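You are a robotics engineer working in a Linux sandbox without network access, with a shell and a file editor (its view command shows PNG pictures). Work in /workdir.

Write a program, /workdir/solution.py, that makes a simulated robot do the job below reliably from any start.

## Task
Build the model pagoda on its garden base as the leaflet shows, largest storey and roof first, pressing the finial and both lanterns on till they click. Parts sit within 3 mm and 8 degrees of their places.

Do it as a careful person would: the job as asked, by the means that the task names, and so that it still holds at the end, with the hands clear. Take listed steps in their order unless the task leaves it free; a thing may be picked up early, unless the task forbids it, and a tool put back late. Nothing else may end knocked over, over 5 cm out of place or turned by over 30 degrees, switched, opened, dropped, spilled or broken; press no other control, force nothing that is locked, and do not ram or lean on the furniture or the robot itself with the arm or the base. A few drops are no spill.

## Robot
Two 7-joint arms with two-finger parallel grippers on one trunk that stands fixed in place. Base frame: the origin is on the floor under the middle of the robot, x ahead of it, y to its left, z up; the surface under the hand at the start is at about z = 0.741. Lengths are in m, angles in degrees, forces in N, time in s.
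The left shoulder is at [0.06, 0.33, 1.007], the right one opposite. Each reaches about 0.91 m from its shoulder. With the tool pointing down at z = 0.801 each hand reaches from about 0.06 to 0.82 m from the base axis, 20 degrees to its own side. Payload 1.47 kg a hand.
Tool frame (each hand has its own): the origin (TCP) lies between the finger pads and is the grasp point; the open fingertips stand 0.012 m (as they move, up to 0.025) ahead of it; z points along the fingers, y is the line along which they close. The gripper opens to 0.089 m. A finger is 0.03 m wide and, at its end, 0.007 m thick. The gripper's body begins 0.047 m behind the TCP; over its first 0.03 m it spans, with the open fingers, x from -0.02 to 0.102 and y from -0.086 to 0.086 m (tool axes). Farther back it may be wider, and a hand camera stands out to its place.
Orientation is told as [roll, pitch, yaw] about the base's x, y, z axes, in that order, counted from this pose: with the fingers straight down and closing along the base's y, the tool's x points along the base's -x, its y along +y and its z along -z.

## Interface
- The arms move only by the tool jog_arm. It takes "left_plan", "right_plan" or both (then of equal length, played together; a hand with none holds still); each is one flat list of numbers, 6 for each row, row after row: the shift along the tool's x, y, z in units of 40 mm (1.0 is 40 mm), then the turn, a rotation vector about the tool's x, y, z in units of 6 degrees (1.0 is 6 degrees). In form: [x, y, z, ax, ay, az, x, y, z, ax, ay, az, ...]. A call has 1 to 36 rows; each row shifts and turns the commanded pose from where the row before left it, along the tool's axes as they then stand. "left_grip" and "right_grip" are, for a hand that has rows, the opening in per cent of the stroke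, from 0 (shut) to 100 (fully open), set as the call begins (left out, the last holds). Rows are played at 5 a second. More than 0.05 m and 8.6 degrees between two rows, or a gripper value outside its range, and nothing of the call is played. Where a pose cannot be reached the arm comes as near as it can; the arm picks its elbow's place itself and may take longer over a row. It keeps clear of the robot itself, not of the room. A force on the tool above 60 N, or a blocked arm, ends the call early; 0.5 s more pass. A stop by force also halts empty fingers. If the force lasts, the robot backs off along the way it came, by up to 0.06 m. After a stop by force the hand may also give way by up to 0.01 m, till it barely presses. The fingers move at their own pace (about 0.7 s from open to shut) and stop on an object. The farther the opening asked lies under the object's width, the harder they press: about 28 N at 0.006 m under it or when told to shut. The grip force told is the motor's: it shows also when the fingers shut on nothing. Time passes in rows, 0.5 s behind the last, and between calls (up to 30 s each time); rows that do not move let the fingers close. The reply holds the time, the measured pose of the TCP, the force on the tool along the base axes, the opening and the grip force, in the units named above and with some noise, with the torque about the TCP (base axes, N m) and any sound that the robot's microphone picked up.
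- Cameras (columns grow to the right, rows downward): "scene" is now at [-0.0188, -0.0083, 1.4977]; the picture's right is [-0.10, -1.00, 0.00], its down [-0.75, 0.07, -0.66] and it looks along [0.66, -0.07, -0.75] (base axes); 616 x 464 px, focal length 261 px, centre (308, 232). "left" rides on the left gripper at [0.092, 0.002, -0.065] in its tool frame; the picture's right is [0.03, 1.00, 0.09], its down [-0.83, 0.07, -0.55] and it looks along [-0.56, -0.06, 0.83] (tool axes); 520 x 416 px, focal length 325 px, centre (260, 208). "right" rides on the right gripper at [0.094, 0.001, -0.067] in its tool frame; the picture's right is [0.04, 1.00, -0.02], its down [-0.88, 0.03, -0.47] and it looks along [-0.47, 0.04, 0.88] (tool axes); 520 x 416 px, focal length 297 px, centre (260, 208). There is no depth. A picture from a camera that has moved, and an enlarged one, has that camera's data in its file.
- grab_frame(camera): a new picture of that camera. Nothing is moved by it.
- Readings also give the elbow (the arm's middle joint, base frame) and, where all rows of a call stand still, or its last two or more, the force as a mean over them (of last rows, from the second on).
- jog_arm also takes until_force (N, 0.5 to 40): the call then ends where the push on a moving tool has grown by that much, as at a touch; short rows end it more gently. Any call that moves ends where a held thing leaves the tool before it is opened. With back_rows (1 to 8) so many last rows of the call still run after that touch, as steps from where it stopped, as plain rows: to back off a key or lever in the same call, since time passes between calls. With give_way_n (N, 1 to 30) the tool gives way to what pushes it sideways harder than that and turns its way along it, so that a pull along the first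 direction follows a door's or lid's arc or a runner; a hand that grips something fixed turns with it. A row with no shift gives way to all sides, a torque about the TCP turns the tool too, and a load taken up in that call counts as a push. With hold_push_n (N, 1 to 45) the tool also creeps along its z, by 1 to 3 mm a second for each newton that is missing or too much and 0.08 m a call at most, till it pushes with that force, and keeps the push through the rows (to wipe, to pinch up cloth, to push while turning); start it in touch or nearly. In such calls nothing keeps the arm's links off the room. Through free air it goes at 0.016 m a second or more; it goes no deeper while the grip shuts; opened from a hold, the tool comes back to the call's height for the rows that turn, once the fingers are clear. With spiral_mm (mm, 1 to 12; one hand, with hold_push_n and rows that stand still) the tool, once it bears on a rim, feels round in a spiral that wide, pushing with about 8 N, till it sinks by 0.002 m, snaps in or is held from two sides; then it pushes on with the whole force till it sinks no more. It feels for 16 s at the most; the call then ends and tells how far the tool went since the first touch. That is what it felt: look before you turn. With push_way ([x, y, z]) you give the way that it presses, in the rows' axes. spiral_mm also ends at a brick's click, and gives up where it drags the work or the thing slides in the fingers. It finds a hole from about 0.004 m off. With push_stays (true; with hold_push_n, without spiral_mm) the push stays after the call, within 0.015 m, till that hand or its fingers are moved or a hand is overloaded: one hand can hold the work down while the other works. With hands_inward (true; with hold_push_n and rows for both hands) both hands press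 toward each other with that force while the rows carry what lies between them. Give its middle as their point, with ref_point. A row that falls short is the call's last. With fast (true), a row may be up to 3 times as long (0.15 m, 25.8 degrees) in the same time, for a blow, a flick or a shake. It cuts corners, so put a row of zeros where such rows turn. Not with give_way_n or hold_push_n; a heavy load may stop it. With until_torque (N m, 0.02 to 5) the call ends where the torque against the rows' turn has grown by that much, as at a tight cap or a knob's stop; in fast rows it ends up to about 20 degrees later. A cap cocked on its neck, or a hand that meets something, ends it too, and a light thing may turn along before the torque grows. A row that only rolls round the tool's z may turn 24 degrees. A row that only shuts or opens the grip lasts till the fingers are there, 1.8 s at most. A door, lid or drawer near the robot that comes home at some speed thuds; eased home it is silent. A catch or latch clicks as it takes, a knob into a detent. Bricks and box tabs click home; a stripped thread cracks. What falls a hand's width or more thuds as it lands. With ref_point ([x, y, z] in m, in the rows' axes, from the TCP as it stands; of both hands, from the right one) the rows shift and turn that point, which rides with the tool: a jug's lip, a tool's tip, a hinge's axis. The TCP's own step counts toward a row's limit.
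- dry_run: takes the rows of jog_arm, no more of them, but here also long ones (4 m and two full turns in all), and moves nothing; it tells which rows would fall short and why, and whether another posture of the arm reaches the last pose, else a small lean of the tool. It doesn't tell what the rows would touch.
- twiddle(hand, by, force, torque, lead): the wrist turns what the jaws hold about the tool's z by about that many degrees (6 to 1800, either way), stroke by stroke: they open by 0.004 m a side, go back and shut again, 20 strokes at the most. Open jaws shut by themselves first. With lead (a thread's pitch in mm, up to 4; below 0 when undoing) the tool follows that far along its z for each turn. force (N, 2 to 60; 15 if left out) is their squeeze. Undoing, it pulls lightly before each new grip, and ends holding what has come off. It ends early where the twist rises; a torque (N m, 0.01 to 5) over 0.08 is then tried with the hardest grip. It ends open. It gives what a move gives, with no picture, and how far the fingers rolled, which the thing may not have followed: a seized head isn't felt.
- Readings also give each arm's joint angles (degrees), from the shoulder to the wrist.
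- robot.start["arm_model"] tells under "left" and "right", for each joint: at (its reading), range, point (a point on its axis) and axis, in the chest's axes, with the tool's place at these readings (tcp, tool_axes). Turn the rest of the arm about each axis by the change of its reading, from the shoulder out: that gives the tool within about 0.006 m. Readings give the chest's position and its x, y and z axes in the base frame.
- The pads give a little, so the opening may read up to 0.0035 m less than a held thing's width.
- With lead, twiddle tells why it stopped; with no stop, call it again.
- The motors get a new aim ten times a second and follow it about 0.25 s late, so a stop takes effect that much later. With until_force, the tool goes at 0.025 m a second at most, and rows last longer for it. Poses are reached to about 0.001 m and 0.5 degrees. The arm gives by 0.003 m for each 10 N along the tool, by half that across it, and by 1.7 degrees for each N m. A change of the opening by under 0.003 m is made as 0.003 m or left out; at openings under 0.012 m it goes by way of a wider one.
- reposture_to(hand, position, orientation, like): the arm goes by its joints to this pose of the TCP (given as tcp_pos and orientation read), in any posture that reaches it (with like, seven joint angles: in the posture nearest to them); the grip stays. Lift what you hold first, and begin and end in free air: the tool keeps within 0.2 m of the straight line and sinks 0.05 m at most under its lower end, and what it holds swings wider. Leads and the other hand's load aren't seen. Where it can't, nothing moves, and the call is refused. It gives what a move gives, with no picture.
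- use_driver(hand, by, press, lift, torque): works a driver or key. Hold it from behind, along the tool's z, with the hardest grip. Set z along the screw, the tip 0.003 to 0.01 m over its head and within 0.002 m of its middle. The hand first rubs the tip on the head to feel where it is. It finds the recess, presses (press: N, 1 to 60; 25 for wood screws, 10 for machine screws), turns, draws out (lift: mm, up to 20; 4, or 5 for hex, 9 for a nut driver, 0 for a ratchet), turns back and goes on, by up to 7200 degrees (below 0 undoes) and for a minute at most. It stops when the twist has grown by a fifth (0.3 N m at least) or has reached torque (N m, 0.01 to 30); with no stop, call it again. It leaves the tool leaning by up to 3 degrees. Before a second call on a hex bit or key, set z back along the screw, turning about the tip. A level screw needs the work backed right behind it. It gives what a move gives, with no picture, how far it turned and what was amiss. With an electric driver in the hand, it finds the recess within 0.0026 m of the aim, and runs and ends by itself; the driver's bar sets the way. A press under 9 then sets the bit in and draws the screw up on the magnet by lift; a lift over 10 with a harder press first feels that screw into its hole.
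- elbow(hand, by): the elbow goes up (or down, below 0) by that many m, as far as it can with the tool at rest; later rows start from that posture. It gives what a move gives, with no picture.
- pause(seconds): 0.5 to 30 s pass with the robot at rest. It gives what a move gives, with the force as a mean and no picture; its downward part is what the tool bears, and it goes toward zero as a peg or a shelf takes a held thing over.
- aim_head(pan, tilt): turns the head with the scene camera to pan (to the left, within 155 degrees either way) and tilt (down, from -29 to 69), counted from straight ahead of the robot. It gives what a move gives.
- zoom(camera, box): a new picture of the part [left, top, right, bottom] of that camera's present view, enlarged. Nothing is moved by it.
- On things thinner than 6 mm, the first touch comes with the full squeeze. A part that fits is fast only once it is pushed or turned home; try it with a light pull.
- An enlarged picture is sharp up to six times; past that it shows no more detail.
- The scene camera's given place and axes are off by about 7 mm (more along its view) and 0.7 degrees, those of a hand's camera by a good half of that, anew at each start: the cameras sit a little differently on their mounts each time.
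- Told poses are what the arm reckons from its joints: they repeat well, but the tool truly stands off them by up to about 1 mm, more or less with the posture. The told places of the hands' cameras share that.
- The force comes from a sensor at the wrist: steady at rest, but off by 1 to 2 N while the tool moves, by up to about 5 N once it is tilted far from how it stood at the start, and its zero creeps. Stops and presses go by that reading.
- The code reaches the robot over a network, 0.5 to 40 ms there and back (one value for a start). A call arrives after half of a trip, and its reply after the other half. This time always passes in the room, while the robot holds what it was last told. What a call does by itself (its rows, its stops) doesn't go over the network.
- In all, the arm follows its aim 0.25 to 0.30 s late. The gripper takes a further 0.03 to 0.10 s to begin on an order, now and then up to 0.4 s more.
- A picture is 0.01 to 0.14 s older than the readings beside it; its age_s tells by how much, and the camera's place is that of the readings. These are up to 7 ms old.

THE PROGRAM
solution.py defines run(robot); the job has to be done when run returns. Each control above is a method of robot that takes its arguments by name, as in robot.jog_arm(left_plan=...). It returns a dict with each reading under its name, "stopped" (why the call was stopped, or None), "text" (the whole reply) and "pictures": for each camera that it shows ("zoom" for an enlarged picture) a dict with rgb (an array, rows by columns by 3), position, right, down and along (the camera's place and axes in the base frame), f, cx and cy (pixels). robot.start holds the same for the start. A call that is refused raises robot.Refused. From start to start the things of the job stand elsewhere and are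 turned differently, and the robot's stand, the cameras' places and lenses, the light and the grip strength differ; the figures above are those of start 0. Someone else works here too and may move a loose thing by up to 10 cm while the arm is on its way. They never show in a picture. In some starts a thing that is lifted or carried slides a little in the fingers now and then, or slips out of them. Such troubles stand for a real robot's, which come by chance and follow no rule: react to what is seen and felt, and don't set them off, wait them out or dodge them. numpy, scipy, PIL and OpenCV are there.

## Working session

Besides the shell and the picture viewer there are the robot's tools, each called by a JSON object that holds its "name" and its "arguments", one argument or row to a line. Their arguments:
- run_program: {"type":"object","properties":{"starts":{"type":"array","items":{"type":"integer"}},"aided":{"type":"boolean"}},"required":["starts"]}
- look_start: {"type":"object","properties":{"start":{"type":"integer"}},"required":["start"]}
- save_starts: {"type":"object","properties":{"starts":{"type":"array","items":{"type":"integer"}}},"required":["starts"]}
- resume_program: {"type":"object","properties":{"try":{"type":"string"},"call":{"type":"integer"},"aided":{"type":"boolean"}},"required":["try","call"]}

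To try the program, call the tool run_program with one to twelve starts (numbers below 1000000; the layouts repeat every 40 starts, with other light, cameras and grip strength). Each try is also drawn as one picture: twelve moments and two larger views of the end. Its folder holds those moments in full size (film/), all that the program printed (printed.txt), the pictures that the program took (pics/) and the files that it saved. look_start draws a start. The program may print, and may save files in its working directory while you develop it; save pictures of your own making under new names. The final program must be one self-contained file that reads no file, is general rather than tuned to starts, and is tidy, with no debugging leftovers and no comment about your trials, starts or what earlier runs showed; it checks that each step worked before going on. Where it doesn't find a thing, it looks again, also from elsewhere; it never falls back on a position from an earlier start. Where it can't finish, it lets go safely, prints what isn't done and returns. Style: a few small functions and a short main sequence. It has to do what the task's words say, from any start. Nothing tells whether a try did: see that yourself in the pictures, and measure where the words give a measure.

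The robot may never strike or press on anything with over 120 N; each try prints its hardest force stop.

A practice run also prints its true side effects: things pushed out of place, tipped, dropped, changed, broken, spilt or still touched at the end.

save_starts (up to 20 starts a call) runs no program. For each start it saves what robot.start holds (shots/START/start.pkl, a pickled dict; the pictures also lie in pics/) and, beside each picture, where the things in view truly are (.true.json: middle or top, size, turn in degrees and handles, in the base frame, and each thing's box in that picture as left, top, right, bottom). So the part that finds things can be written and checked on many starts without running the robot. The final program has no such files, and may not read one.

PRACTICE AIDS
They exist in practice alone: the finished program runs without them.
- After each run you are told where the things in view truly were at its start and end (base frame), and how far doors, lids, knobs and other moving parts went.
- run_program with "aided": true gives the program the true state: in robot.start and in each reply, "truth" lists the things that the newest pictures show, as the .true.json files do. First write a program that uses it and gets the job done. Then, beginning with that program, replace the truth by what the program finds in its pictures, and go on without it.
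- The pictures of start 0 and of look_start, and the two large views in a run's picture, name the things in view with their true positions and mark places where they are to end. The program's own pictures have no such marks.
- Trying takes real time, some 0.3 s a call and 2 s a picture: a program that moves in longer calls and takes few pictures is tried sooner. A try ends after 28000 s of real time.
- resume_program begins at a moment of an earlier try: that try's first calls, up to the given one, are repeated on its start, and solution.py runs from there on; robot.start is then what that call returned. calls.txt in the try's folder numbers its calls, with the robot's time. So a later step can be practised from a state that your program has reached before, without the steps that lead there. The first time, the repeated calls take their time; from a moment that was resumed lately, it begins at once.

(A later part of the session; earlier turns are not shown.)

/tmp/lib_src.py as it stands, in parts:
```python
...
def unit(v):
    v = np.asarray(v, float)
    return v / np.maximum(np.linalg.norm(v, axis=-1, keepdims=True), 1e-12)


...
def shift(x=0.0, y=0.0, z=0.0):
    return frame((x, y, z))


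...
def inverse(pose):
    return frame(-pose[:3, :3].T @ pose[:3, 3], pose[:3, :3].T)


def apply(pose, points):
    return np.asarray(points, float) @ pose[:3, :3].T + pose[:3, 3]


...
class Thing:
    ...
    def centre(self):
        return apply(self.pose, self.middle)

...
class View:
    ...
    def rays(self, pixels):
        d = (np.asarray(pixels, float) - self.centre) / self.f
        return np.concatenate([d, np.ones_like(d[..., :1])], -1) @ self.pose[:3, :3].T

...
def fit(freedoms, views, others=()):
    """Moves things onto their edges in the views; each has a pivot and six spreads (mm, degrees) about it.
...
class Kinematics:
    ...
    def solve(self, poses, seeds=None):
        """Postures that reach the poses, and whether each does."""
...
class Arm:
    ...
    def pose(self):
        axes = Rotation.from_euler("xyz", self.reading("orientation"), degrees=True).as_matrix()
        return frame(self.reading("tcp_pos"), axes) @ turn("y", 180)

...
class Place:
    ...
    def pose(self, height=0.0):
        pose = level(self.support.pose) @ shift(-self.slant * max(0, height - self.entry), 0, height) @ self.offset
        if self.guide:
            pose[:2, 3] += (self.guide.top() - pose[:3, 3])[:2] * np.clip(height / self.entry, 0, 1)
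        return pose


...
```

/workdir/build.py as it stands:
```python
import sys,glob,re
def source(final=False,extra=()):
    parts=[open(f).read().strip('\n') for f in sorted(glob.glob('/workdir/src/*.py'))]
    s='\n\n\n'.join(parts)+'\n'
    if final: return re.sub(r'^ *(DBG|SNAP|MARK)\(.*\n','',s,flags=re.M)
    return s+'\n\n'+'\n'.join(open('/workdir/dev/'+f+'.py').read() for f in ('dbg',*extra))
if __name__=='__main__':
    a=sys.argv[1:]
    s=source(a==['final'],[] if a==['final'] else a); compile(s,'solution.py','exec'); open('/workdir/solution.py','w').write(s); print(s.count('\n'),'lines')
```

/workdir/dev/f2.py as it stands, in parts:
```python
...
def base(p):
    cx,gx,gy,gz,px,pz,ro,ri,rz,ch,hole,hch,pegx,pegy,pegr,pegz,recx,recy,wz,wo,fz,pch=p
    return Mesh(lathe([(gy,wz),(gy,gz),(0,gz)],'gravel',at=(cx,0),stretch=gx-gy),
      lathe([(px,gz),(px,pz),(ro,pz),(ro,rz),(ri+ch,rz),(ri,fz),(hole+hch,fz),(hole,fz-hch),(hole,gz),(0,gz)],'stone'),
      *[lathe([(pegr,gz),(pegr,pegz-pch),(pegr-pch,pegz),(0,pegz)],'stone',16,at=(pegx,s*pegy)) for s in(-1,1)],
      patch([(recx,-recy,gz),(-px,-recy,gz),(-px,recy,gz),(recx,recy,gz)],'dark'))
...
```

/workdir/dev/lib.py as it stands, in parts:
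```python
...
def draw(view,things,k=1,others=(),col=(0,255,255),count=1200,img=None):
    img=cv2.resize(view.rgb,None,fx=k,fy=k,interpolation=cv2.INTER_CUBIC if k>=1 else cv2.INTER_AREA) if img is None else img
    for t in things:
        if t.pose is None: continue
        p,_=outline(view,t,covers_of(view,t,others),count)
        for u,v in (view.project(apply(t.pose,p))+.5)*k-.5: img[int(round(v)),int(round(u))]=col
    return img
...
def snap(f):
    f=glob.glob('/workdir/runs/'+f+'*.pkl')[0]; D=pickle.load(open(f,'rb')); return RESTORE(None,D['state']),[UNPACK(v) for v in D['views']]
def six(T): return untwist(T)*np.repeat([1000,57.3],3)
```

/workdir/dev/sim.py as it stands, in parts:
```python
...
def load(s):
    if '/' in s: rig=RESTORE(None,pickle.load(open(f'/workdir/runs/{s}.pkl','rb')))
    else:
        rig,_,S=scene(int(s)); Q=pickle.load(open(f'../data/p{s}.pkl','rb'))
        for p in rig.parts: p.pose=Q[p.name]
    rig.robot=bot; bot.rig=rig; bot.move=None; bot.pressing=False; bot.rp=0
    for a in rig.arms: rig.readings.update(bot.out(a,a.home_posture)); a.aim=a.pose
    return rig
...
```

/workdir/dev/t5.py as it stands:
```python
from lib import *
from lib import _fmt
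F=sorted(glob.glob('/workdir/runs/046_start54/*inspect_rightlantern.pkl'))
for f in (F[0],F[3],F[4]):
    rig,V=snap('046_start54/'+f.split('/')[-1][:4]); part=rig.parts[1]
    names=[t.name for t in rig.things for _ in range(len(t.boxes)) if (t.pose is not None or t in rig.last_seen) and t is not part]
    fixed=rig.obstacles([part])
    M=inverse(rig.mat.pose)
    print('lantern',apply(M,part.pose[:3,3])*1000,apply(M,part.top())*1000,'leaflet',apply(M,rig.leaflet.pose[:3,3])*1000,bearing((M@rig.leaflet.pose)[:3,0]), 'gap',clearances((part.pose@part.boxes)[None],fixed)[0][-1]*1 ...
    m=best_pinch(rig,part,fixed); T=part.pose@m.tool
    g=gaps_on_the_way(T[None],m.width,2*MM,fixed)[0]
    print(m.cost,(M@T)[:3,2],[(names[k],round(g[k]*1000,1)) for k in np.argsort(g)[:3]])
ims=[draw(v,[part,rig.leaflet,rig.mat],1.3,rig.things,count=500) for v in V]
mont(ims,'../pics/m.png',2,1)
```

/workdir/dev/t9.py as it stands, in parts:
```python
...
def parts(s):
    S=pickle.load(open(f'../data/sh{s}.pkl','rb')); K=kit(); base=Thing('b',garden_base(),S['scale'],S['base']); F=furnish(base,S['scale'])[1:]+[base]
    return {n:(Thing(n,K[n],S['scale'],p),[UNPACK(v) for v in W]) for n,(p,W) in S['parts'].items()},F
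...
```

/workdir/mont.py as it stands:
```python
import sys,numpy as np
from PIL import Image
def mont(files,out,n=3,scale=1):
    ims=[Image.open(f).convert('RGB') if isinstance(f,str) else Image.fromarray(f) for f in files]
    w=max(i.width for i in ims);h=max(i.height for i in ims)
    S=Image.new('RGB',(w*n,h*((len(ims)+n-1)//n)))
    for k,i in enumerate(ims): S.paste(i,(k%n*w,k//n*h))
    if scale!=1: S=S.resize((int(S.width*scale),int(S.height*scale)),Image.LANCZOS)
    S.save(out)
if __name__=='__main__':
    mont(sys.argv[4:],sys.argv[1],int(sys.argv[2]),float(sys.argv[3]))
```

```bash
cd /workdir && for r in runs/04[3-6]_start*; do echo -n "$r "; grep -a -m1 "leaflet" $r/dbg.txt 2>/dev/null | cut -c1-150; echo; done | grep leaflet; ls shots | head -50; ls shots/14 shots/14/pics; python3 -c "
import json
d=json.load(open('shots/14/pics/000_scene.true.json'))
for t in (d if isinstance(d,list) else d.get('things',d)):
    print(str(t)[:260])
"
```

```text
runs/044_start18  138 leaflet <101.3 -230.2 -3.0 y-0.0 t0.0>
runs/044_start23  138 leaflet <100.6 -249.8 -3.0 y0.1 t0.0>
runs/044_start7  141 leaflet <105.2 -230.1 -3.0 y-0.1 t0.0>
runs/045_start42  200 leaflet <103.0 -229.9 -3.0 y0.1 t0.0>
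runs/045_start47  230 leaflet <104.9 -230.7 -3.0 y-0.0 t0.0>
runs/045_start55  243 leaflet <105.2 -230.0 -3.0 y0.0 t0.0>
runs/045_start57  256 leaflet <103.7 -229.0 -3.0 y-0.0 t0.0>
runs/045_start58  263 leaflet <101.4 -229.1 -3.0 y-0.1 t0.0>
runs/045_start59  224 leaflet <103.9 -229.5 -3.0 y-0.0 t0.0>
runs/045_start61  178 leaflet <95.8 -259.4 -3.0 y-0.7 t0.0>
runs/045_start62  172 leaflet <100.3 -247.5 -3.0 y-0.2 t0.0>
runs/045_start63  162 leaflet <102.4 -250.4 -3.0 y0.2 t0.0>
runs/045_start64  176 leaflet <105.9 -230.1 -3.0 y-0.1 t0.0>
runs/045_start71  199 leaflet <103.2 -229.5 -3.0 y-0.0 t0.0>
runs/045_start74  267 leaflet <101.3 -229.3 -3.0 y-0.1 t0.0>
runs/046_start103  149 leaflet <102.3 -250.4 -3.0 y0.2 t0.0>
runs/046_start114  168 leaflet <103.7 -229.5 -3.0 y0.1 t0.0>
runs/046_start43  187 leaflet <102.7 -230.0 -3.0 y0.1 t0.0>
runs/046_start46  155 leaflet <104.9 -229.9 -3.0 y-0.1 t0.0>
runs/046_start48  269 leaflet <97.5 -229.2 -3.0 y-0.2 t0.0>
runs/046_start49  245 leaflet <95.8 -231.0 -3.0 y-0.5 t0.0>
runs/046_start50  232 leaflet <95.5 -290.2 -3.0 y0.5 t0.0>
runs/046_start51  198 leaflet <107.4 -229.2 -3.0 y-0.0 t0.0>
runs/046_start53  175 leaflet <105.1 -230.0 -3.0 y-0.1 t0.0>
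runs/046_start54  253 leaflet <103.3 -228.9 -3.0 y-0.2 t0.0>
runs/046_start87  175 leaflet <107.1 -231.2 -3.0 y0.2 t0.0>
0
1
10
1000
11
12
13
14
15
16
17
18
19
2
20
21
22
23
24
25
26
27
28
29
3
30
31
32
33
34
35
36
37
38
39
4
40
41
42
5
5003
6
7
8
80
9
shots/14:
pics
start.pkl

shots/14/pics:
000_left.json
000_left.png
000_left.true.json
000_right.json
000_right.png
000_right.true.json
000_scene.json
000_scene.png
000_scene.true.json
{'name': 'pagoda storey', 'centre': [0.57, -0.292, 0.776], 'size': [0.049, 0.049, 0.038], 'yaw': -86.0, 'tilt': 0, 'foot_top_z': [0.757, 0.795], 'box': [354, 218, 376, 239]}
{'name': 'pagoda roof', 'centre': [0.703, 0.151, 0.767], 'size': [0.099, 0.099, 0.02], 'yaw': 79.0, 'tilt': 0, 'foot_top_z': [0.757, 0.777], 'box': [201, 208, 237, 229]}
{'name': 'pagoda storey', 'centre': [0.567, -0.215, 0.773], 'size': [0.045, 0.045, 0.032], 'yaw': 44.0, 'tilt': 0, 'foot_top_z': [0.757, 0.789], 'box': [330, 222, 351, 243]}
{'name': 'pagoda roof', 'centre': [0.674, 0.034, 0.767], 'size': [0.091, 0.091, 0.02], 'yaw': 81.0, 'tilt': 0, 'foot_top_z': [0.757, 0.777], 'box': [240, 208, 272, 230]}
{'name': 'pagoda storey', 'centre': [0.555, -0.454, 0.773], 'size': [0.04, 0.04, 0.032], 'yaw': -86.0, 'tilt': 0, 'foot_top_z': [0.757, 0.789], 'box': [407, 218, 426, 234]}
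{'name': 'pagoda roof', 'centre': [0.595, 0.211, 0.767], 'size': [0.084, 0.084, 0.02], 'yaw': -180.0, 'tilt': 0, 'foot_top_z': [0.757, 0.777], 'box': [183, 232, 213, 259]}
{'name': 'pagoda storey', 'centre': [0.562, -0.375, 0.773], 'size': [0.035, 0.035, 0.032], 'yaw': 77.0, 'tilt': 0, 'foot_top_z': [0.757, 0.789], 'box': [384, 220, 398, 235]}
{'name': 'pagoda roof', 'centre': [0.549, 0.091, 0.767], 'size': [0.076, 0.076, 0.02], 'yaw': -37.0, 'tilt': 0, 'foot_top_z': [0.757, 0.777], 'box': [221, 238, 257, 267]}
{'name': 'pagoda storey', 'centre': [0.636, -0.247, 0.773], 'size': [0.03, 0.03, 0.032], 'yaw': -116.0, 'tilt': 0, 'foot_top_z': [0.757, 0.789], 'box': [339, 208, 351, 222]}
{'name': 'pagoda roof', 'centre': [0.684, 0.268, 0.767], 'size': [0.069, 0.069, 0.02], 'yaw': -78.0, 'tilt': 0, 'foot_top_z': [0.757, 0.777], 'box': [169, 217, 187, 237]}
{'name': 'spire block', 'centre': [0.652, -0.294, 0.763], 'size': [0.023, 0.023, 0.011], 'yaw': -164.0, 'tilt': 0, 'foot_top_z': [0.757, 0.768], 'box': [353, 207, 363, 216]}
{'name': 'ringed spire', 'centre': [0.675, -0.213, 0.776], 'size': [0.017, 0.017, 0.038], 'yaw': -174.0, 'tilt': 0, 'foot_top_z': [0.757, 0.795], 'box': [329, 201, 335, 212]}
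{'name': 'stone stair', 'centre': [0.539, -0.136, 0.764], 'size': [0.029, 0.021, 0.013], 'yaw': 107.0, 'tilt': 0, 'foot_top_z': [0.757, 0.77], 'box': [310, 241, 322, 250]}
{'name': 'spire finial', 'centre': [0.718, -0.551, 0.756], 'size': [0.013, 0.013, 0.024], 'yaw': -157.0, 'tilt': 92, 'foot_top_z': [0.748, 0.764]}
{'name': 'stone lantern', 'centre': [0.693, -0.329, 0.775], 'size': [0.02, 0.02, 0.037], 'yaw': -96.0, 'tilt': 0, 'foot_top_z': [0.757, 0.794]}
{'name': 'green craft board', 'centre': [0.636, -0.104, 0.767], 'size': [0.837, 0.228, 0.036], 'yaw': -93.0, 'tilt': 0, 'foot_top_z': [0.749, 0.785], 'box': [159, 189, 441, 266]}
```

```bash
cd /workdir/dev && time python3 t5.py
```

```text
lantern [ 139.488 -394.81     0.239] [ 134.384 -358.031    2.851] leaflet [ 143.531 -228.915   -2.998] -0.1914002585901207 gap -6.144165800515244
   4   trial inf room -1.298 37.972
inf [ 0.03  -0.299 -0.954] [('leaflet', np.float64(-1.3)), ('mat', np.float64(-1.1)), ('desk', np.float64(-0.8))]
lantern [ 142.211 -298.249    0.999] [ 146.261 -261.296    2.903] leaflet [ 143.531 -228.915   -2.998] -0.1914002585901207 gap -10.070663460124681
   8   trial inf room -0.814 38.304
inf [ 0.841 -0.009 -0.541] [('leaflet', np.float64(-0.8)), ('desk', np.float64(-0.8)), ('mat', np.float64(8.1))]
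lantern [ 142.185 -298.213    0.758] [ 146.271 -261.265    2.672] leaflet [ 143.531 -228.915   -2.998] -0.1914002585901207 gap -10.18785597584307
  12   trial inf room -0.598 38.139
inf [ 0.849 -0.011 -0.528] [('desk', np.float64(-0.6)), ('leaflet', np.float64(-0.6)), ('mat', np.float64(8.1))]
real	0m12.904s
user	0m12.431s
sys	0m0.590s
```

View /workdir/pics/m.png

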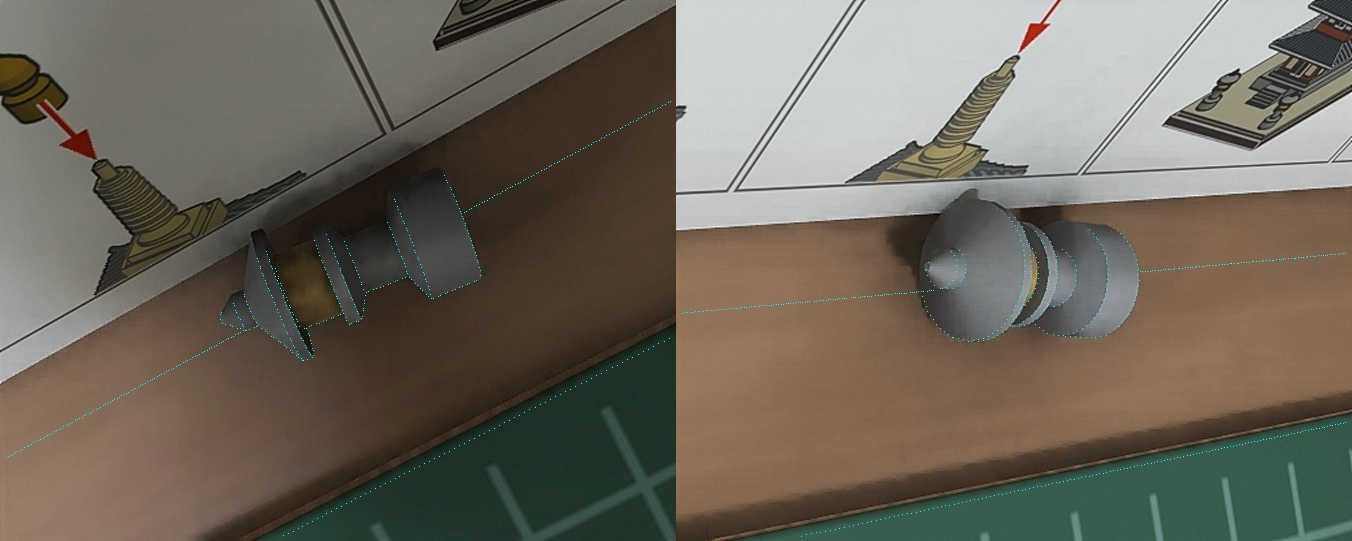

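```bash
cd /workdir && cat src/c_vision.py src/c_vmatch.py
```

```text
# ---------------------------------------------------------------- pictures and edge fitting

class View:
    """A picture with its camera's pose, and the faces of whatever may hide things in it."""

    def __init__(self, rgb, pose, f, centre, white, covers):
        self.rgb, self.pose, self.f, self.centre, self.white, self.covers = rgb, pose, f, centre, white, covers
        self.size = np.array(rgb.shape[1::-1])

    def tones(self):
        return cv2.GaussianBlur(np.sqrt(self.rgb.astype(np.float32) + 12) * 20, (0, 0), 0.8)

    def project(self, points):
        p = apply(inverse(self.pose), points)
        return self.centre + self.f * p[..., :2] / np.maximum(p[..., 2:], 1e-3)

    def rays(self, pixels):
        d = (np.asarray(pixels, float) - self.centre) / self.f
        return np.concatenate([d, np.ones_like(d[..., :1])], -1) @ self.pose[:3, :3].T

    def on_level(self, pixels, height):
        d = self.rays(pixels)
        return self.pose[:3, 3] + d * (height - self.pose[2, 3]) / np.minimum(d[..., 2:], -1e-3)

    def inside(self, pixels, margin=3):
        return ((pixels >= margin) & (pixels <= self.size - 1 - margin)).all(-1)

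    def pixel_size(self, point):
        return np.maximum(apply(inverse(self.pose), point)[..., 2], 0.02) / self.f

    def crop(self, point, pixel_size, half):
        """The part of the view round a point, with pixels of the given size there."""
        factor, middle = self.pixel_size(point) / pixel_size, self.project(point)
        side = int(round((2 * half + 1) / factor))
        factor = (2 * half + 1) / side
        rgb = cv2.resize(cv2.getRectSubPix(self.rgb, (side, side), tuple(middle)), (2 * half + 1,) * 2,
                         interpolation=cv2.INTER_AREA if factor < 1 else cv2.INTER_CUBIC)
        return View(rgb, self.pose, self.f * factor, half + (self.centre - middle) * factor, self.white, self.covers)


def sample(image, pixels):
    flat = np.asarray(pixels, np.float32).reshape(len(pixels), -1, 2)
    values = cv2.remap(image, flat, None, cv2.INTER_LINEAR, borderMode=cv2.BORDER_REPLICATE)
    return values.reshape(np.shape(pixels)[:-1] + image.shape[2:])


def first_hit(quads, rays):
    """Depth and index of the nearest quadrilateral that each ray meets from its front (camera frame, z = 1)."""
    depth, index = np.full(len(rays), np.inf), np.full(len(rays), -1)
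    normals = np.cross(quads[:, 2] - quads[:, 0], quads[:, 3] - quads[:, 1])
    offsets = (normals * quads.mean(1)).sum(1)
    flat = quads[..., :2] / np.maximum(quads[..., 2:], 1e-3)
    near = np.flatnonzero((offsets < 0) & (quads[..., 2].max(1) > 0.01)
                          & (flat.max(1) >= rays[:, :2].min(0, initial=9)).all(1)
                          & (flat.min(1) <= rays[:, :2].max(0, initial=-9)).all(1))
    if len(near):
        walls = np.cross(quads[near], np.roll(quads[near], -1, 1))
        within = np.logical_and.reduce([rays @ walls[:, k].T <= 1e-15 for k in range(4)])
        ray, face = np.nonzero(within)
        face = near[face]
        hits = offsets[face] / np.minimum((normals[face] * rays[ray]).sum(1), -1e-15)
        order = np.argsort(-hits)
        depth[ray[order]], index[ray[order]] = hits[order], face[order]
    return depth, index


def seen_from(view, points, quads, slack):
    """Which of the points (base frame) no quadrilateral hides."""
    to_camera = inverse(view.pose)
    p = apply(to_camera, points)
    return first_hit(apply(to_camera, quads), p / np.maximum(p[:, 2:], 1e-3))[0] > p[:, 2] - slack


def outline(view, thing, covers=(), count=400):
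    """Points on the edges that the view shows of a thing, and the edges' directions, in the thing's frame."""
    mesh, points = thing.mesh, thing.points()
    eye = apply(inverse(thing.pose), view.pose[:3, 3])
    a, b = ((mesh.normals * (eye - mesh.points[mesh.faces[:, 0]])).sum(1) > 0)[mesh.sides.T]
    edges = mesh.edges[(a != b) | ((mesh.sharp | mesh.border) & a)]
    ends = view.project(points)[edges]
    run = np.r_[0, np.cumsum(np.minimum(np.linalg.norm(ends[:, 1] - ends[:, 0], axis=1), 2000) + 1e-9)]
    spacing = max(2.0, run[-1] / count / 10)
    stops = np.arange(0.7, run[-1], spacing)
    k = np.searchsorted(run, stops) - 1
    begin, end = mesh.points[edges[k].T]
    spots = begin + (end - begin) * ((stops - run[k]) / (run[k + 1] - run[k]))[:, None]
    placed = apply(thing.pose, spots)
    pixels = view.project(placed)
    keep = view.inside(pixels)
    strides = np.linalg.norm(pixels - np.roll(pixels, 1, 0), axis=1).clip(0, spacing) * keep
    keep &= np.diff(np.cumsum(strides) // max(1.9, strides.sum() / count), prepend=0) > 0
    for quads, slack in ((points[mesh.faces], 0.4 * MM), (covers, 1.0 * MM)):
        if len(quads):
            keep[keep] = seen_from(view, placed[keep], quads, slack)
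    return spots[keep], unit(end - begin)[keep]


def across(view, pose, points, tangents):
    """Pixels of edge points, and the directions across the edges in the picture."""
    pixels = view.project(apply(pose, points))
    along = unit(view.project(apply(pose, points + tangents * 1e-4)) - pixels)
    return pixels, along[:, ::-1] * (1, -1)


def edge_offsets(view, pixels, normals, reach):
    """How far along each normal an edge lies that agrees with the others (pixels), and how clear it is (0 to 1)."""
    steps = np.arange(-int(reach) - 3, int(reach) + 4)
    sideways = normals[:, ::-1] * (1, -1)
    grid = (pixels[:, None, None] + steps[:, None, None] * normals[:, None, None]
            + np.array([-3, -1.5, 0, 1.5, 3])[:, None] * sideways[:, None, None])
    tones = sample(view.tones, grid)
    slope = np.linalg.norm((tones[:, 2:] - tones[:, :-2]).mean(2), axis=2) / 2
    skew = np.linalg.norm(tones[:, 1:-1, 3] - tones[:, 1:-1, 1], axis=2) / 3
    before, here, after = slope[:, :-2], slope[:, 1:-1], slope[:, 2:]
    clear = here ** 2 / (here ** 2 + 9 + 6 * skew[:, 1:-1] ** 2) * ((here >= before) & (here > after))
    places = steps[2:-2] + np.clip(0.5 * (after - before) / np.maximum(2 * here - before - after, 1e-6), -1, 1)
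    rows, shifts = np.arange(len(pixels)), ball(reach, max(1, reach / 10))[:, :2]
    votes = cv2.GaussianBlur(clear, (5, 1), 1)[rows, np.round(shifts @ normals.T).astype(int) - steps[2]].sum(1)
    common = normals @ shifts[(votes * np.exp(-0.15 * (shifts ** 2).sum(1) / reach ** 2)).argmax()]
    best = (clear * here ** 0.4 / (1 + ((places - common[:, None]) / (1 + 0.3 * reach)) ** 2) ** 2).argmax(1)
    return places[rows, best], clear[rows, best]


class Sighting:
    """The picture's edges that lie nearest to a thing's outline."""

    def __init__(self, view, thing, others, reach):
        self.view, self.thing = view, thing
        self.points, tangents = outline(view, thing, covers_of(view, thing, others))
        pixels, self.normals = across(view, thing.pose, self.points, tangents)
        self.sizes = view.pixel_size(apply(thing.pose, self.points))
        self.reach, offsets, self.clear = 2.0, np.zeros(0), np.zeros(0)
        if len(pixels):
            self.reach = max(2.0, reach / np.median(self.sizes))
            offsets, self.clear = edge_offsets(view, pixels, self.normals, self.reach)
        self.found = pixels + self.normals * offsets[:, None]
        self.weights = self.clear / (0.16 + (0.1 * MM / self.sizes) ** 2) * 30 / (30 + len(pixels))

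    def misses(self):
        return ((self.view.project(apply(self.thing.pose, self.points)) - self.found) * self.normals).sum(1)


def covers_of(view, thing, others):
    """The faces, of the robot and of other things, that lie near the line of sight to a thing."""
    eye, centre = view.pose[:3, 3], thing.centre()
    near = [other.faces() for other in others if other.mesh is not thing.mesh and other.pose is not None
            and np.linalg.norm(np.cross(other.centre() - eye, unit(centre - eye))) < other.radius + thing.radius]
    return np.concatenate([view.covers] + near)


def adjust(arrange, x, spreads, sightings, tolerance=0.3):
    """One robust least-squares step; arrange(x) puts things and cameras in place, x is 0 within its spreads."""
    def misses(values):
        arrange(values)
        return np.concatenate([sighting.misses() for sighting in sightings])

    now, step, eye = misses(x), np.zeros(len(x)), np.eye(len(x))
    slopes = np.array([(misses(x + row * spreads * 1e-3) - now) * 1e3 for row in eye])
    weights = np.concatenate([sighting.weights for sighting in sightings])
    widths = np.concatenate([np.full(len(s.points), s.reach * tolerance) for s in sightings])
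    for k in range(6):
        trusted = slopes * weights / (1 + ((now + step @ slopes) / widths / (2 if k < 2 else 1)) ** 2) ** 2
        step = -np.linalg.solve(trusted @ slopes.T + eye, trusted @ now + x / spreads)
    arrange(x + step * spreads)
    return x + step * spreads


def fit(freedoms, views, others=()):
    """Moves things onto their edges in the views; each has a pivot and six spreads (mm, degrees) about it.
    The views may shift a little too, and are returned so."""
    things, views = [thing for thing, _, _ in freedoms], [copy.copy(view) for view in views if view.tones.size]
    poses, eyes = [thing.pose for thing in things], [view.pose for view in views]
    spreads = np.concatenate([np.r_[np.multiply(s[:3], MM), np.radians(s[3:])] for _, _, s in freedoms]
                             + [np.full(3 * len(views), 0.5 * MM)])

    def arrange(x):
        for (thing, pivot, _), pose, motion in zip(freedoms, poses, x[:6 * len(things)].reshape(-1, 6)):
            thing.pose = pivot @ twist(motion) @ np.linalg.solve(pivot, pose)
        for view, eye, offset in zip(views, eyes, x[6 * len(things):].reshape(-1, 3)):
            view.pose = frame(offset) @ eye

    x = np.zeros(len(spreads))
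    for reach in (3, 3, 2, 1.5, 1, 0.7, 0.5):
        x = adjust(arrange, x, spreads, [Sighting(view, thing, [*things, *others], reach * MM)
                                         for view in views for thing in things])
    return views
# ---------------------------------------------------------------- recognising things

# Colours against the plinth's grey: log red/green, log blue/green, log brightness, then the spread of each.
PALETTE = {
    "orange": (0.7, -0.25, -0.38, 0.15, 0.36, 0.5), "red": (0.7, -0.1, -0.55, 0.17, 0.25, 0.5),
    "gold": (0.26, -1.0, -0.5, 0.17, 0.36, 0.65), "wood": (0.26, -0.4, -0.15, 0.1, 0.16, 0.45),
    "stone": (0, -0.01, -0.2, 0.08, 0.08, 0.55), "slate": (-0.03, 0.05, -0.75, 0.07, 0.07, 0.3),
    "gravel": (0.03, -0.07, 0.12, 0.1, 0.1, 0.4), "white": (0.07, -0.1, -0.45, 0.14, 0.1, 0.5)}
WAYS = 8


def greenish(rgb):
    return (rgb[..., 1] > 1.15 * rgb[..., 0] + 5) & (rgb[..., 1] > 0.9 * rgb[..., 2])


def hues(view, rgb):
    red, green, blue = np.moveaxis(np.log(rgb / view.white + 0.05).astype(np.float32), -1, 0)
    return np.stack([red - green, np.maximum(blue - green, -1.1), (red + green) / 2], -1)


def likeness(view, rgb, colours):
    """How well each pixel suits each of the colours (0 to 1)."""
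    palette = np.float32([PALETTE[colour] for colour in colours])
    return 1 / (1 + ((((hues(view, rgb)[..., None, :] - palette[:, :3]) / palette[:, 3:]) ** 2).sum(-1) / 5) ** 2)


def edge_strengths(image):
    """Per pixel: how clear an edge runs there in each direction (0 to 1)."""
    dx, dy = (np.atleast_3d(cv2.Sobel(image, -1, k, 1 - k, scale=1 / 8)) for k in (1, 0))
    xx, xy, yy = ((a * b).sum(2, keepdims=True) for a, b in ((dx, dx), (dx, dy), (dy, dy)))
    cos, sin = (f(np.arange(WAYS, dtype=np.float32) * np.pi / WAYS) for f in (np.cos, np.sin))
    slope = xx * cos ** 2 + 2 * xy * cos * sin + yy * sin ** 2
    return slope / (slope + 14 + 10 * (xx + yy - slope))


def evidence(view, colours, main):
    """Per pixel: edges, of the picture or of its patches of the main colour; then the likeness to each colour."""
    tints = likeness(view, view.rgb, colours)
    patches = cv2.morphologyEx(tints[..., colours.index(main)], cv2.MORPH_CLOSE, np.ones((5, 5)))
    edges = np.maximum(edge_strengths(view.tones), edge_strengths(cv2.GaussianBlur(patches ** 2 * 45, (0, 0), 1.0)))
    return np.concatenate([edges, tints], 2)


def template(view, thing, covers, colours):
    """Where in the view's evidence to look up the thing: its edges (kinds 0 to 3, by direction), its colours (4),
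    and its main colour round about it (5)."""
    pixels, normals = across(view, thing.pose, *outline(view, thing, covers, 150))
    ways = np.round(np.arctan2(normals[:, 1], normals[:, 0]) / np.pi * WAYS) % WAYS
    corners = view.project(thing.points())
    grid = np.stack(np.meshgrid(*np.linspace(corners.min(0) - 4, corners.max(0) + 4, 12).T), -1).reshape(-1, 2)
    grid = grid[view.inside(grid)]
    faces = first_hit(apply(inverse(view.pose), np.concatenate([thing.faces(), covers])),
                      np.c_[(grid - view.centre) / view.f, np.ones(len(grid))])[1]
    names = np.r_[thing.mesh.colours, ["any"] * len(covers) + [thing.shape.colour]][faces]
    spots = np.c_[grid, WAYS + np.searchsorted(colours, names), 4 + (faces < 0)]
    return np.r_[np.c_[pixels, ways, ways // 2], spots[names != "any"]]


def match(thing, views, poses, offsets, pixel_size, others=()):
    """Of these poses, each shifted by any of the offsets, the one that the views bear out best, with its score."""
    centre, colours = apply(poses[0], thing.middle), sorted(set(thing.mesh.colours) - {"any"})
    half = int(1.5 * (thing.radius + np.linalg.norm(offsets, axis=1).max()) / pixel_size) + 8
    strides = np.array([1, 2 * half + 1]) * (WAYS + len(colours))
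    sums, counts = np.zeros((len(poses), 6, len(offsets))), np.zeros((len(poses), 6, 1))
    for view in views:
        if view.inside(view.project(apply(poses[0], thing.mesh.points))).mean() > 0.15:
            crop = view.crop(centre, pixel_size, half)
            table = evidence(crop, colours, thing.shape.colour).ravel()
            covers = covers_of(crop, thing.at(poses[0]), others)
            moves, back = np.unique(np.round(crop.project(centre + offsets) - half) @ strides, return_inverse=True)
            for k, pose in enumerate(poses):
                spots = template(crop, thing.at(pose), covers, colours)
                spots = spots[view.inside((spots[:, :2] - crop.centre) * view.f / crop.f + view.centre)]
                places = (np.round(spots[:, :2]) @ strides + spots[:, 2])[:, None] + moves
                kinds = np.float32(spots[:, 3] == np.arange(6)[:, None])
                sums[k] += (kinds @ table.take(places.astype(int), mode="clip"))[:, back]
                counts[k] += kinds.sum(1, keepdims=True)
    shares, weights = (sums + 0.6) / (counts + 4), np.sqrt(counts[:, :4] + 4)
    edges = np.exp((np.log(shares[:, :4]) * weights).sum(1) / weights.sum(1))
    scores = edges * np.sqrt(shares[:, 4] * (1 - 0.95 * shares[:, 5] ** 2))
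    k, j = np.unravel_index(scores.argmax(), scores.shape)
    MARK(edges[k, j], shares[k, 4, j], shares[k, 5, j])
    return scores[k, j], frame(offsets[j]) @ poses[k]


def certainty(thing, views, others=()):
    return match(thing, views, [thing.pose], np.zeros((1, 3)), min(0.65 * MM, thing.radius / 30), others)[0]


def ball(radius, step, rise=0.0):
    """Offsets on a grid, out to the radius sideways and to the rise up and down."""
    flat, tall = (np.arange(-int(r / step), int(r / step) + 1) * step for r in (radius, rise))
    grid = np.stack(np.meshgrid(flat, flat, tall), -1).reshape(-1, 3)
    return grid[np.hypot(*grid.T[:2]) <= radius * 1.01]


def about(thing, motion):
    """The thing's pose after a turn about its centre, in the base frame's axes."""
    return frame(thing.centre()) @ motion @ frame(-thing.centre()) @ thing.pose
```

```bash
cd /workdir && sed -n 120,217p src/g_survey.py; ls runs/046_start54 | head -60; grep -a -n "desk_lamp\|leaflet\|leaf" -i shots/14/pics/*.true.json | head -3
```

```text
    core = frame(focus) @ box(0.2 * radius / MM, 0.2 * radius / MM, 0.5)
    gap = clearances(core[None, None], np.concatenate([thing.pose @ thing.boxes for thing in solid])).min()
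    return np.interp(gap / MM, (-5, 0), (0.5, 1))


def weighed(rig, part, score, pose):
    """A find; it counts less far from the mat, on the garden base, or where a close look has shown no such part."""
    centre = apply(pose, part.middle)
    doubted = any(old.shape.colour == part.shape.colour and old.radius == part.radius
                  and np.linalg.norm(old.centre() - centre) < 25 * MM for old in rig.doubted)
    likely = on_mat(rig.mat, centre, -0.07) and not step_under(rig.base, [centre]).any()
    return score * plausibility(rig, part, pose) * (1 if likely else 0.8) * (0.75 if doubted else 1), pose, part


def allot(finds, known):
    """Gives each part its likeliest pose, without putting two things in one place; tells the scores."""
    scores = {}
    for score, pose, part in sorted(finds, key=first, reverse=True):
        if part not in scores:
            part.pose = None
            if score > FAINT and all(np.linalg.norm(apply(pose, part.middle) - other.centre())
                                     > 0.35 * (part.radius + other.radius) for other in (*scores, *known)):
                part.pose, scores[part] = pose, score
    return scores


def faint_traces(part, finds):
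    """The poses of a part's finds, the likeliest first: one for each spot, and none where another part surely is."""
    taken = [apply(pose, other.middle) for score, pose, other in finds if score > SURE]
    for _, pose, _ in sorted((find for find in finds if find[2] is part), key=first, reverse=True):
        if all(np.linalg.norm(apply(pose, part.middle) - centre) > 0.6 * part.radius for centre in taken):
            taken.append(apply(pose, part.middle))
            yield pose


def search(rig, wanted, views, thorough):
    """Looks for parts of one colour in the views: where they were last and where the colour shows;
    a thorough search also looks for parts that have tumbled, and for small ones all over the garden base."""
    known, long, tried = [part for part in rig.parts if part.pose is not None], wanted[0].long, []
    finds = [weighed(rig, part, *guess_upright_pillar(rig, part, views)) for part in wanted if long]

    def unsure():
        scores = allot(finds, known)
        return [part for part in wanted if scores.get(part, 0) <= (FAINT if long else SURE)]

    def look_at(spot):
        tried.append(spot)
        finds.extend(weighed(rig, part, *guess(rig, part, views, spot, wanted)) for part in wanted)
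        DBG('  seek', spot * 1000, *[(f[2].name, f[1]) for f in [max(finds[-len(wanted):], key=first)]], [f[0] for f in finds[-len(wanted):]])

    for part in wanted:
        if part in rig.last_seen and unsure():
            look_at(under(rig, rig.last_seen[part]))
    for _ in range(len(wanted) + 6):
        if unsure():
            look_at(hint(rig, wanted[-1], views, tried))
    if thorough and not long:
        for part in unsure():
            for pose in itertools.islice(faint_traces(part, finds), 3):
                if part in unsure():
                    finds.append(weighed(rig, part, *guess_tumbled(rig, part, views, pose, wanted)))
                    DBG('  tumbled', part.name, *finds[-1][:2])
        for x, y in itertools.product(range(-92, 60, 24), range(-60, 61, 24)):
            if any(part.radius < 0.045 for part in unsure()):
                look_at(apply(rig.base.pose, np.array([x, y, 0]) * MM))
    allot(finds, known)


def overview(arm, spots):
    """Views from high above spots of this arm's half of the mat."""
    mat, views = arm.rig.mat, []
    arm.other.retire()
    for x, y in spots:
        spot = apply(mat.pose, (x, y * arm.side, 0))
        poses = [arm.looking_at(spot, attitude(bearing(mat.pose[:3, 0]), tilt), distance, -5)
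                 for distance in (0.38, 0.42, 0.46, 0.5) for tilt in (40, 50)]
        for pose in arm.within_reach(poses)[:1]:
            arm.travel(pose)
            arm.grip(OPEN)
            views.append(arm.camera.doubled())
    return views


def survey(rig, needed):
    """Looks for the needed part and for newly missing ones, and again from elsewhere while any stays missing."""
    views = []
    for spots in (((0, 0.17), (0, 0.37)), ((-0.08, 0.07), (-0.07, 0.28)), ((0.04, 0.24), (0.02, 0.5))):
        if missing := [part for part in rig.parts if part.pose is None and (part is needed or part not in rig.unfound)]:
            again = bool(views)
            views += [view for arm in rig.arms for view in overview(arm, spots)]
            for kind in (("slate", False), ("orange", False), ("stone", False), ("gold", True), ("gold", False)):
                if wanted := [part for part in missing if (part.shape.colour, part.long) == kind]:
                    search(rig, wanted, views, again)
            SNAP('survey', views[-4:], rig.parts, rig)
            DBG('survey', [part.name for part in missing], 'missing', [part.name for part in missing if part.pose is None])
    rig.unfound = [part for part in rig.parts if part.pose is None]
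    if needed.pose is None:
        raise Trouble(f"the {needed.name} is not to be found")
calls.txt
dbg.txt
endtruth.pkl
film
film.png
moves.txt
pics
printed.txt
s001_survey_finial.jpg
s001_survey_finial.pkl
s002_presence_spireblock.jpg
s002_presence_spireblock.pkl
s003_inspect_leftlantern.jpg
s003_inspect_leftlantern.pkl
s004_hover_leftlantern.jpg
s004_hover_leftlantern.pkl
s005_watch_leftlantern.jpg
s005_watch_leftlantern.pkl
s006_watch_leftlantern.jpg
s006_watch_leftlantern.pkl
s007_watch_leftlantern.jpg
s007_watch_leftlantern.pkl
s008_hover_leftlantern.jpg
s008_hover_leftlantern.pkl
s009_inspect_rightlantern.jpg
s009_inspect_rightlantern.pkl
s010_hover_rightlantern.jpg
s010_hover_rightlantern.pkl
s011_inspect_rightlantern.jpg
s011_inspect_rightlantern.pkl
s012_hover_rightlantern.jpg
s012_hover_rightlantern.pkl
s013_inspect_rightlantern.jpg
s013_inspect_rightlantern.pkl
s014_hover_rightlantern.jpg
s014_hover_rightlantern.pkl
s015_inspect_rightlantern.jpg
s015_inspect_rightlantern.pkl
s016_inspect_rightlantern.jpg
s016_inspect_rightlantern.pkl
s017_base_gardenbase.jpg
s017_base_gardenbase.pkl
s018_presence_leftlantern.jpg
s018_presence_leftlantern.pkl
s019_inspect_rightlantern.jpg
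s019_inspect_rightlantern.pkl
s020_base_gardenbase.jpg
s020_base_gardenbase.pkl
s021_presence_leftlantern.jpg
s021_presence_leftlantern.pkl
s022_inspect_rightlantern.jpg
s022_inspect_rightlantern.pkl
s023_base_gardenbase.jpg
s023_base_gardenbase.pkl
s024_presence_leftlantern.jpg
s024_presence_leftlantern.pkl
s025_inspect_rightlantern.jpg
s025_inspect_rightlantern.pkl
s026_base_gardenbase.jpg
s026_base_gardenbase.pkl
```

```bash
cd /workdir/dev && cat > t6.py <<'E'
from lib import *
rig,V=snap('046_start54/s016')
B=inverse(rig.base.pose)
L=[np.array([[0,383],[675,7]]),np.array([[0,229],[676,187]])]
pl=[]
for v,l in zip(V,L):
    r=v.rays((l+.5)/1.3-.5); n=unit(np.cross(*r)); pl.append((n,n@v.pose[:3,3]))
d=unit(np.cross(pl[0][0],pl[1][0])); p=np.linalg.solve([pl[0][0],pl[1][0],d],[pl[0][1],pl[1][1],d@rig.parts[1].centre()])
print(apply(B,p)*1000,B[:3,:3]@d, rig.base.mm)
rig,V=snap('046_start54/s001')
ims=[draw(v,[rig.leaflet,rig.mat],1,rig.things,count=2500,col=(255,0,0)) for v in V[2:]]
mont(ims,'../pics/m.png',2,1)
E
python3 t6.py
```

```text
[ 113.864 -279.736   -0.907] [ 0.004 -1.     0.012] 0.0009926036389306281
```

View /workdir/pics/m.png

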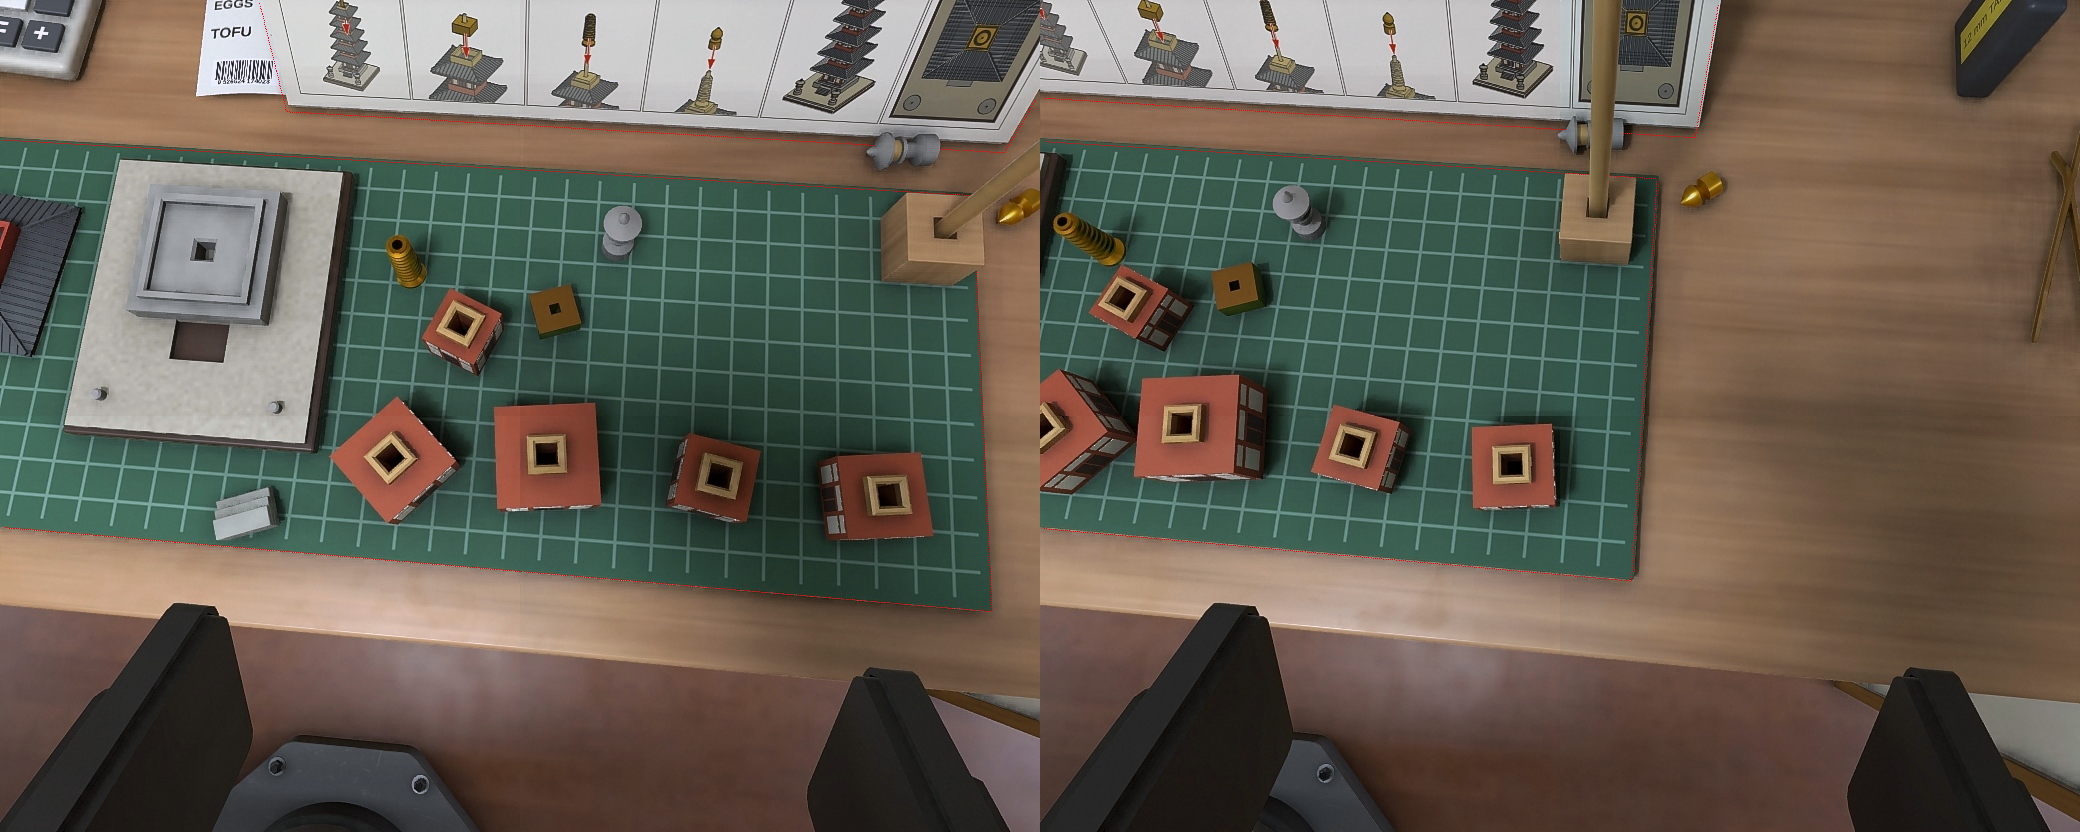

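```bash
cd /workdir/dev && ls ../runs/046_start54/pics | grep scene | head; cat > t7.py <<'E'
from lib import *
def hue(v):
    v=copy.copy(v); v.__dict__.pop('tones',None)
    v.rgb=np.uint8(v.rgb/(v.rgb.max(2,keepdims=True)+1.0)*min(v.white.max(),255)); return v
ims=[]
for r in sorted(glob.glob('/workdir/runs/04[56]_start*')):
    n=r.split('/')[-1]
    try: rig,V=snap(n+'/s001')
    except Exception: continue
    B=inverse(rig.base.pose)
    f=[x for x in sorted(glob.glob(r+'/pics/*scene.png'))]
    s=rig.leaflet; old=B@s.pose
    views=[hue(v) for v in V]
    s.pose=s.pose@shift(0.009,0,0.002)
    for _ in range(3): fit([(s,s.pose,(5,5,0.01,0.01,3,0.5))],views,rig.things)
    P=B@s.pose
    print(n,len(f),'scale %.3f'%(rig.base.mm*1000),'old',old[:3,3]*1000,'new',six(P),'gap to mat',P[0,3]*1000-73.5*rig.base.mm*1000)
E
python3 t7.py
```

```text
000_scene.json
000_scene.png
010_scene.json
010_scene.png
123_scene.json
123_scene.png
320_scene.json
320_scene.png
335_scene.json
335_scene.png
045_start42 6 scale 1.025 old [ 103.025 -229.879   -2.999] new [ 111.991 -231.621   -0.999   -0.004    0.104   -0.237] gap to mat 36.63124226374585
045_start47 9 scale 0.973 old [ 104.944 -230.696   -3.   ] new [ 114.556 -232.688   -1.002   -0.002    0.547   -0.639] gap to mat 43.05212679446642
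045_start55 8 scale 0.997 old [ 105.186 -229.994   -3.002] new [ 114.421 -232.17    -1.002   -0.005    0.295   -0.135] gap to mat 41.14361759778906
045_start57 11 scale 1.008 old [ 103.662 -229.042   -3.002] new [ 113.554 -230.288   -1.001   -0.002   -1.692    0.433] gap to mat 39.49522312029724
045_start58 4 scale 1.026 old [ 101.439 -229.134   -3.   ] new [ 112.055 -230.826   -1.      -0.003   -0.04     0.014] gap to mat 36.61860838841652
045_start59 6 scale 1.007 old [ 103.914 -229.479   -2.999] new [ 113.461 -232.275   -0.998   -0.001    0.22    -0.378] gap to mat 39.456794825033185
045_start61 4 scale 1.011 old [  95.813 -259.441   -2.982] new [ 108.29  -260.313   -0.981   -0.009   -0.874   -0.721] gap to mat 33.96969093804391
045_start62 7 scale 1.035 old [ 100.333 -247.452   -2.994] new [ 109.105 -249.269   -1.003   -0.006   -4.696    0.61 ] gap to mat 33.01628332860291
045_start63 10 scale 0.994 old [ 102.432 -250.383   -2.997] new [ 115.007 -253.844   -0.995    0.002   -0.442    1.191] gap to mat 41.95376303057273
045_start64 11 scale 0.962 old [ 105.854 -230.132   -3.001] new [ 114.984 -232.431   -1.002   -0.001    0.625   -0.649] gap to mat 44.257637033198364
045_start71 6 scale 1.022 old [ 103.16  -229.546   -3.   ] new [ 112.346 -231.196   -0.999   -0.003    0.315   -0.387] gap to mat 37.22157431000289
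045_start74 16 scale 1.017 old [ 101.305 -229.274   -2.997] new [ 112.58  -232.261   -0.996   -0.002   -0.016   -0.387] gap to mat 37.79905284145475
046_start103 6 scale 0.993 old [ 102.29  -250.394   -2.999] new [ 113.769 -254.09    -0.997   -0.004    0.385    1.416] gap to mat 40.76042024433387
046_start114 6 scale 1.014 old [ 103.694 -229.537   -3.   ] new [ 112.137 -230.343   -1.       0.001   -2.883   -0.032] gap to mat 37.58202010108154
046_start43 6 scale 1.027 old [ 102.677 -229.962   -2.999] new [ 112.797 -231.858   -1.007    0.001    0.556    0.439] gap to mat 37.32638931545394
046_start46 4 scale 0.979 old [ 104.911 -229.888   -2.997] new [ 117.205 -231.479   -0.992    0.      -0.286    0.176] gap to mat 45.26136605297992
046_start48 7 scale 1.001 old [  97.467 -229.151   -2.996] new [ 107.819 -230.586   -0.99    -0.001   -0.492   -0.443] gap to mat 34.23275614266777
046_start49 5 scale 1.000 old [  95.823 -231.037   -2.996] new [ 104.874 -232.083   -0.996   -0.       0.007   -0.458] gap to mat 31.33946435980279
046_start50 5 scale 0.995 old [  95.457 -290.168   -3.025] new [ 103.771 -292.46    -1.018   -0.004   -0.151    1.417] gap to mat 30.620205562628797
046_start51 4 scale 0.966 old [ 107.437 -229.247   -2.999] new [ 115.268 -230.762   -0.999   -0.001   -0.215    0.489] gap to mat 44.287487991412405
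046_start53 5 scale 0.975 old [ 105.094 -229.982   -2.998] new [ 114.133 -231.744   -0.997   -0.003    0.532   -0.394] gap to mat 42.47662781886933
046_start54 10 scale 0.993 old [ 103.33  -228.915   -2.998] new [ 115.136 -231.687   -0.998    0.001    0.128    0.065] gap to mat 42.180093321292745
046_start87 6 scale 0.973 old [ 107.075 -231.247   -3.001] new [ 114.311 -232.569   -1.001    0.      -0.182   -0.313] gap to mat 42.816939561066235
```

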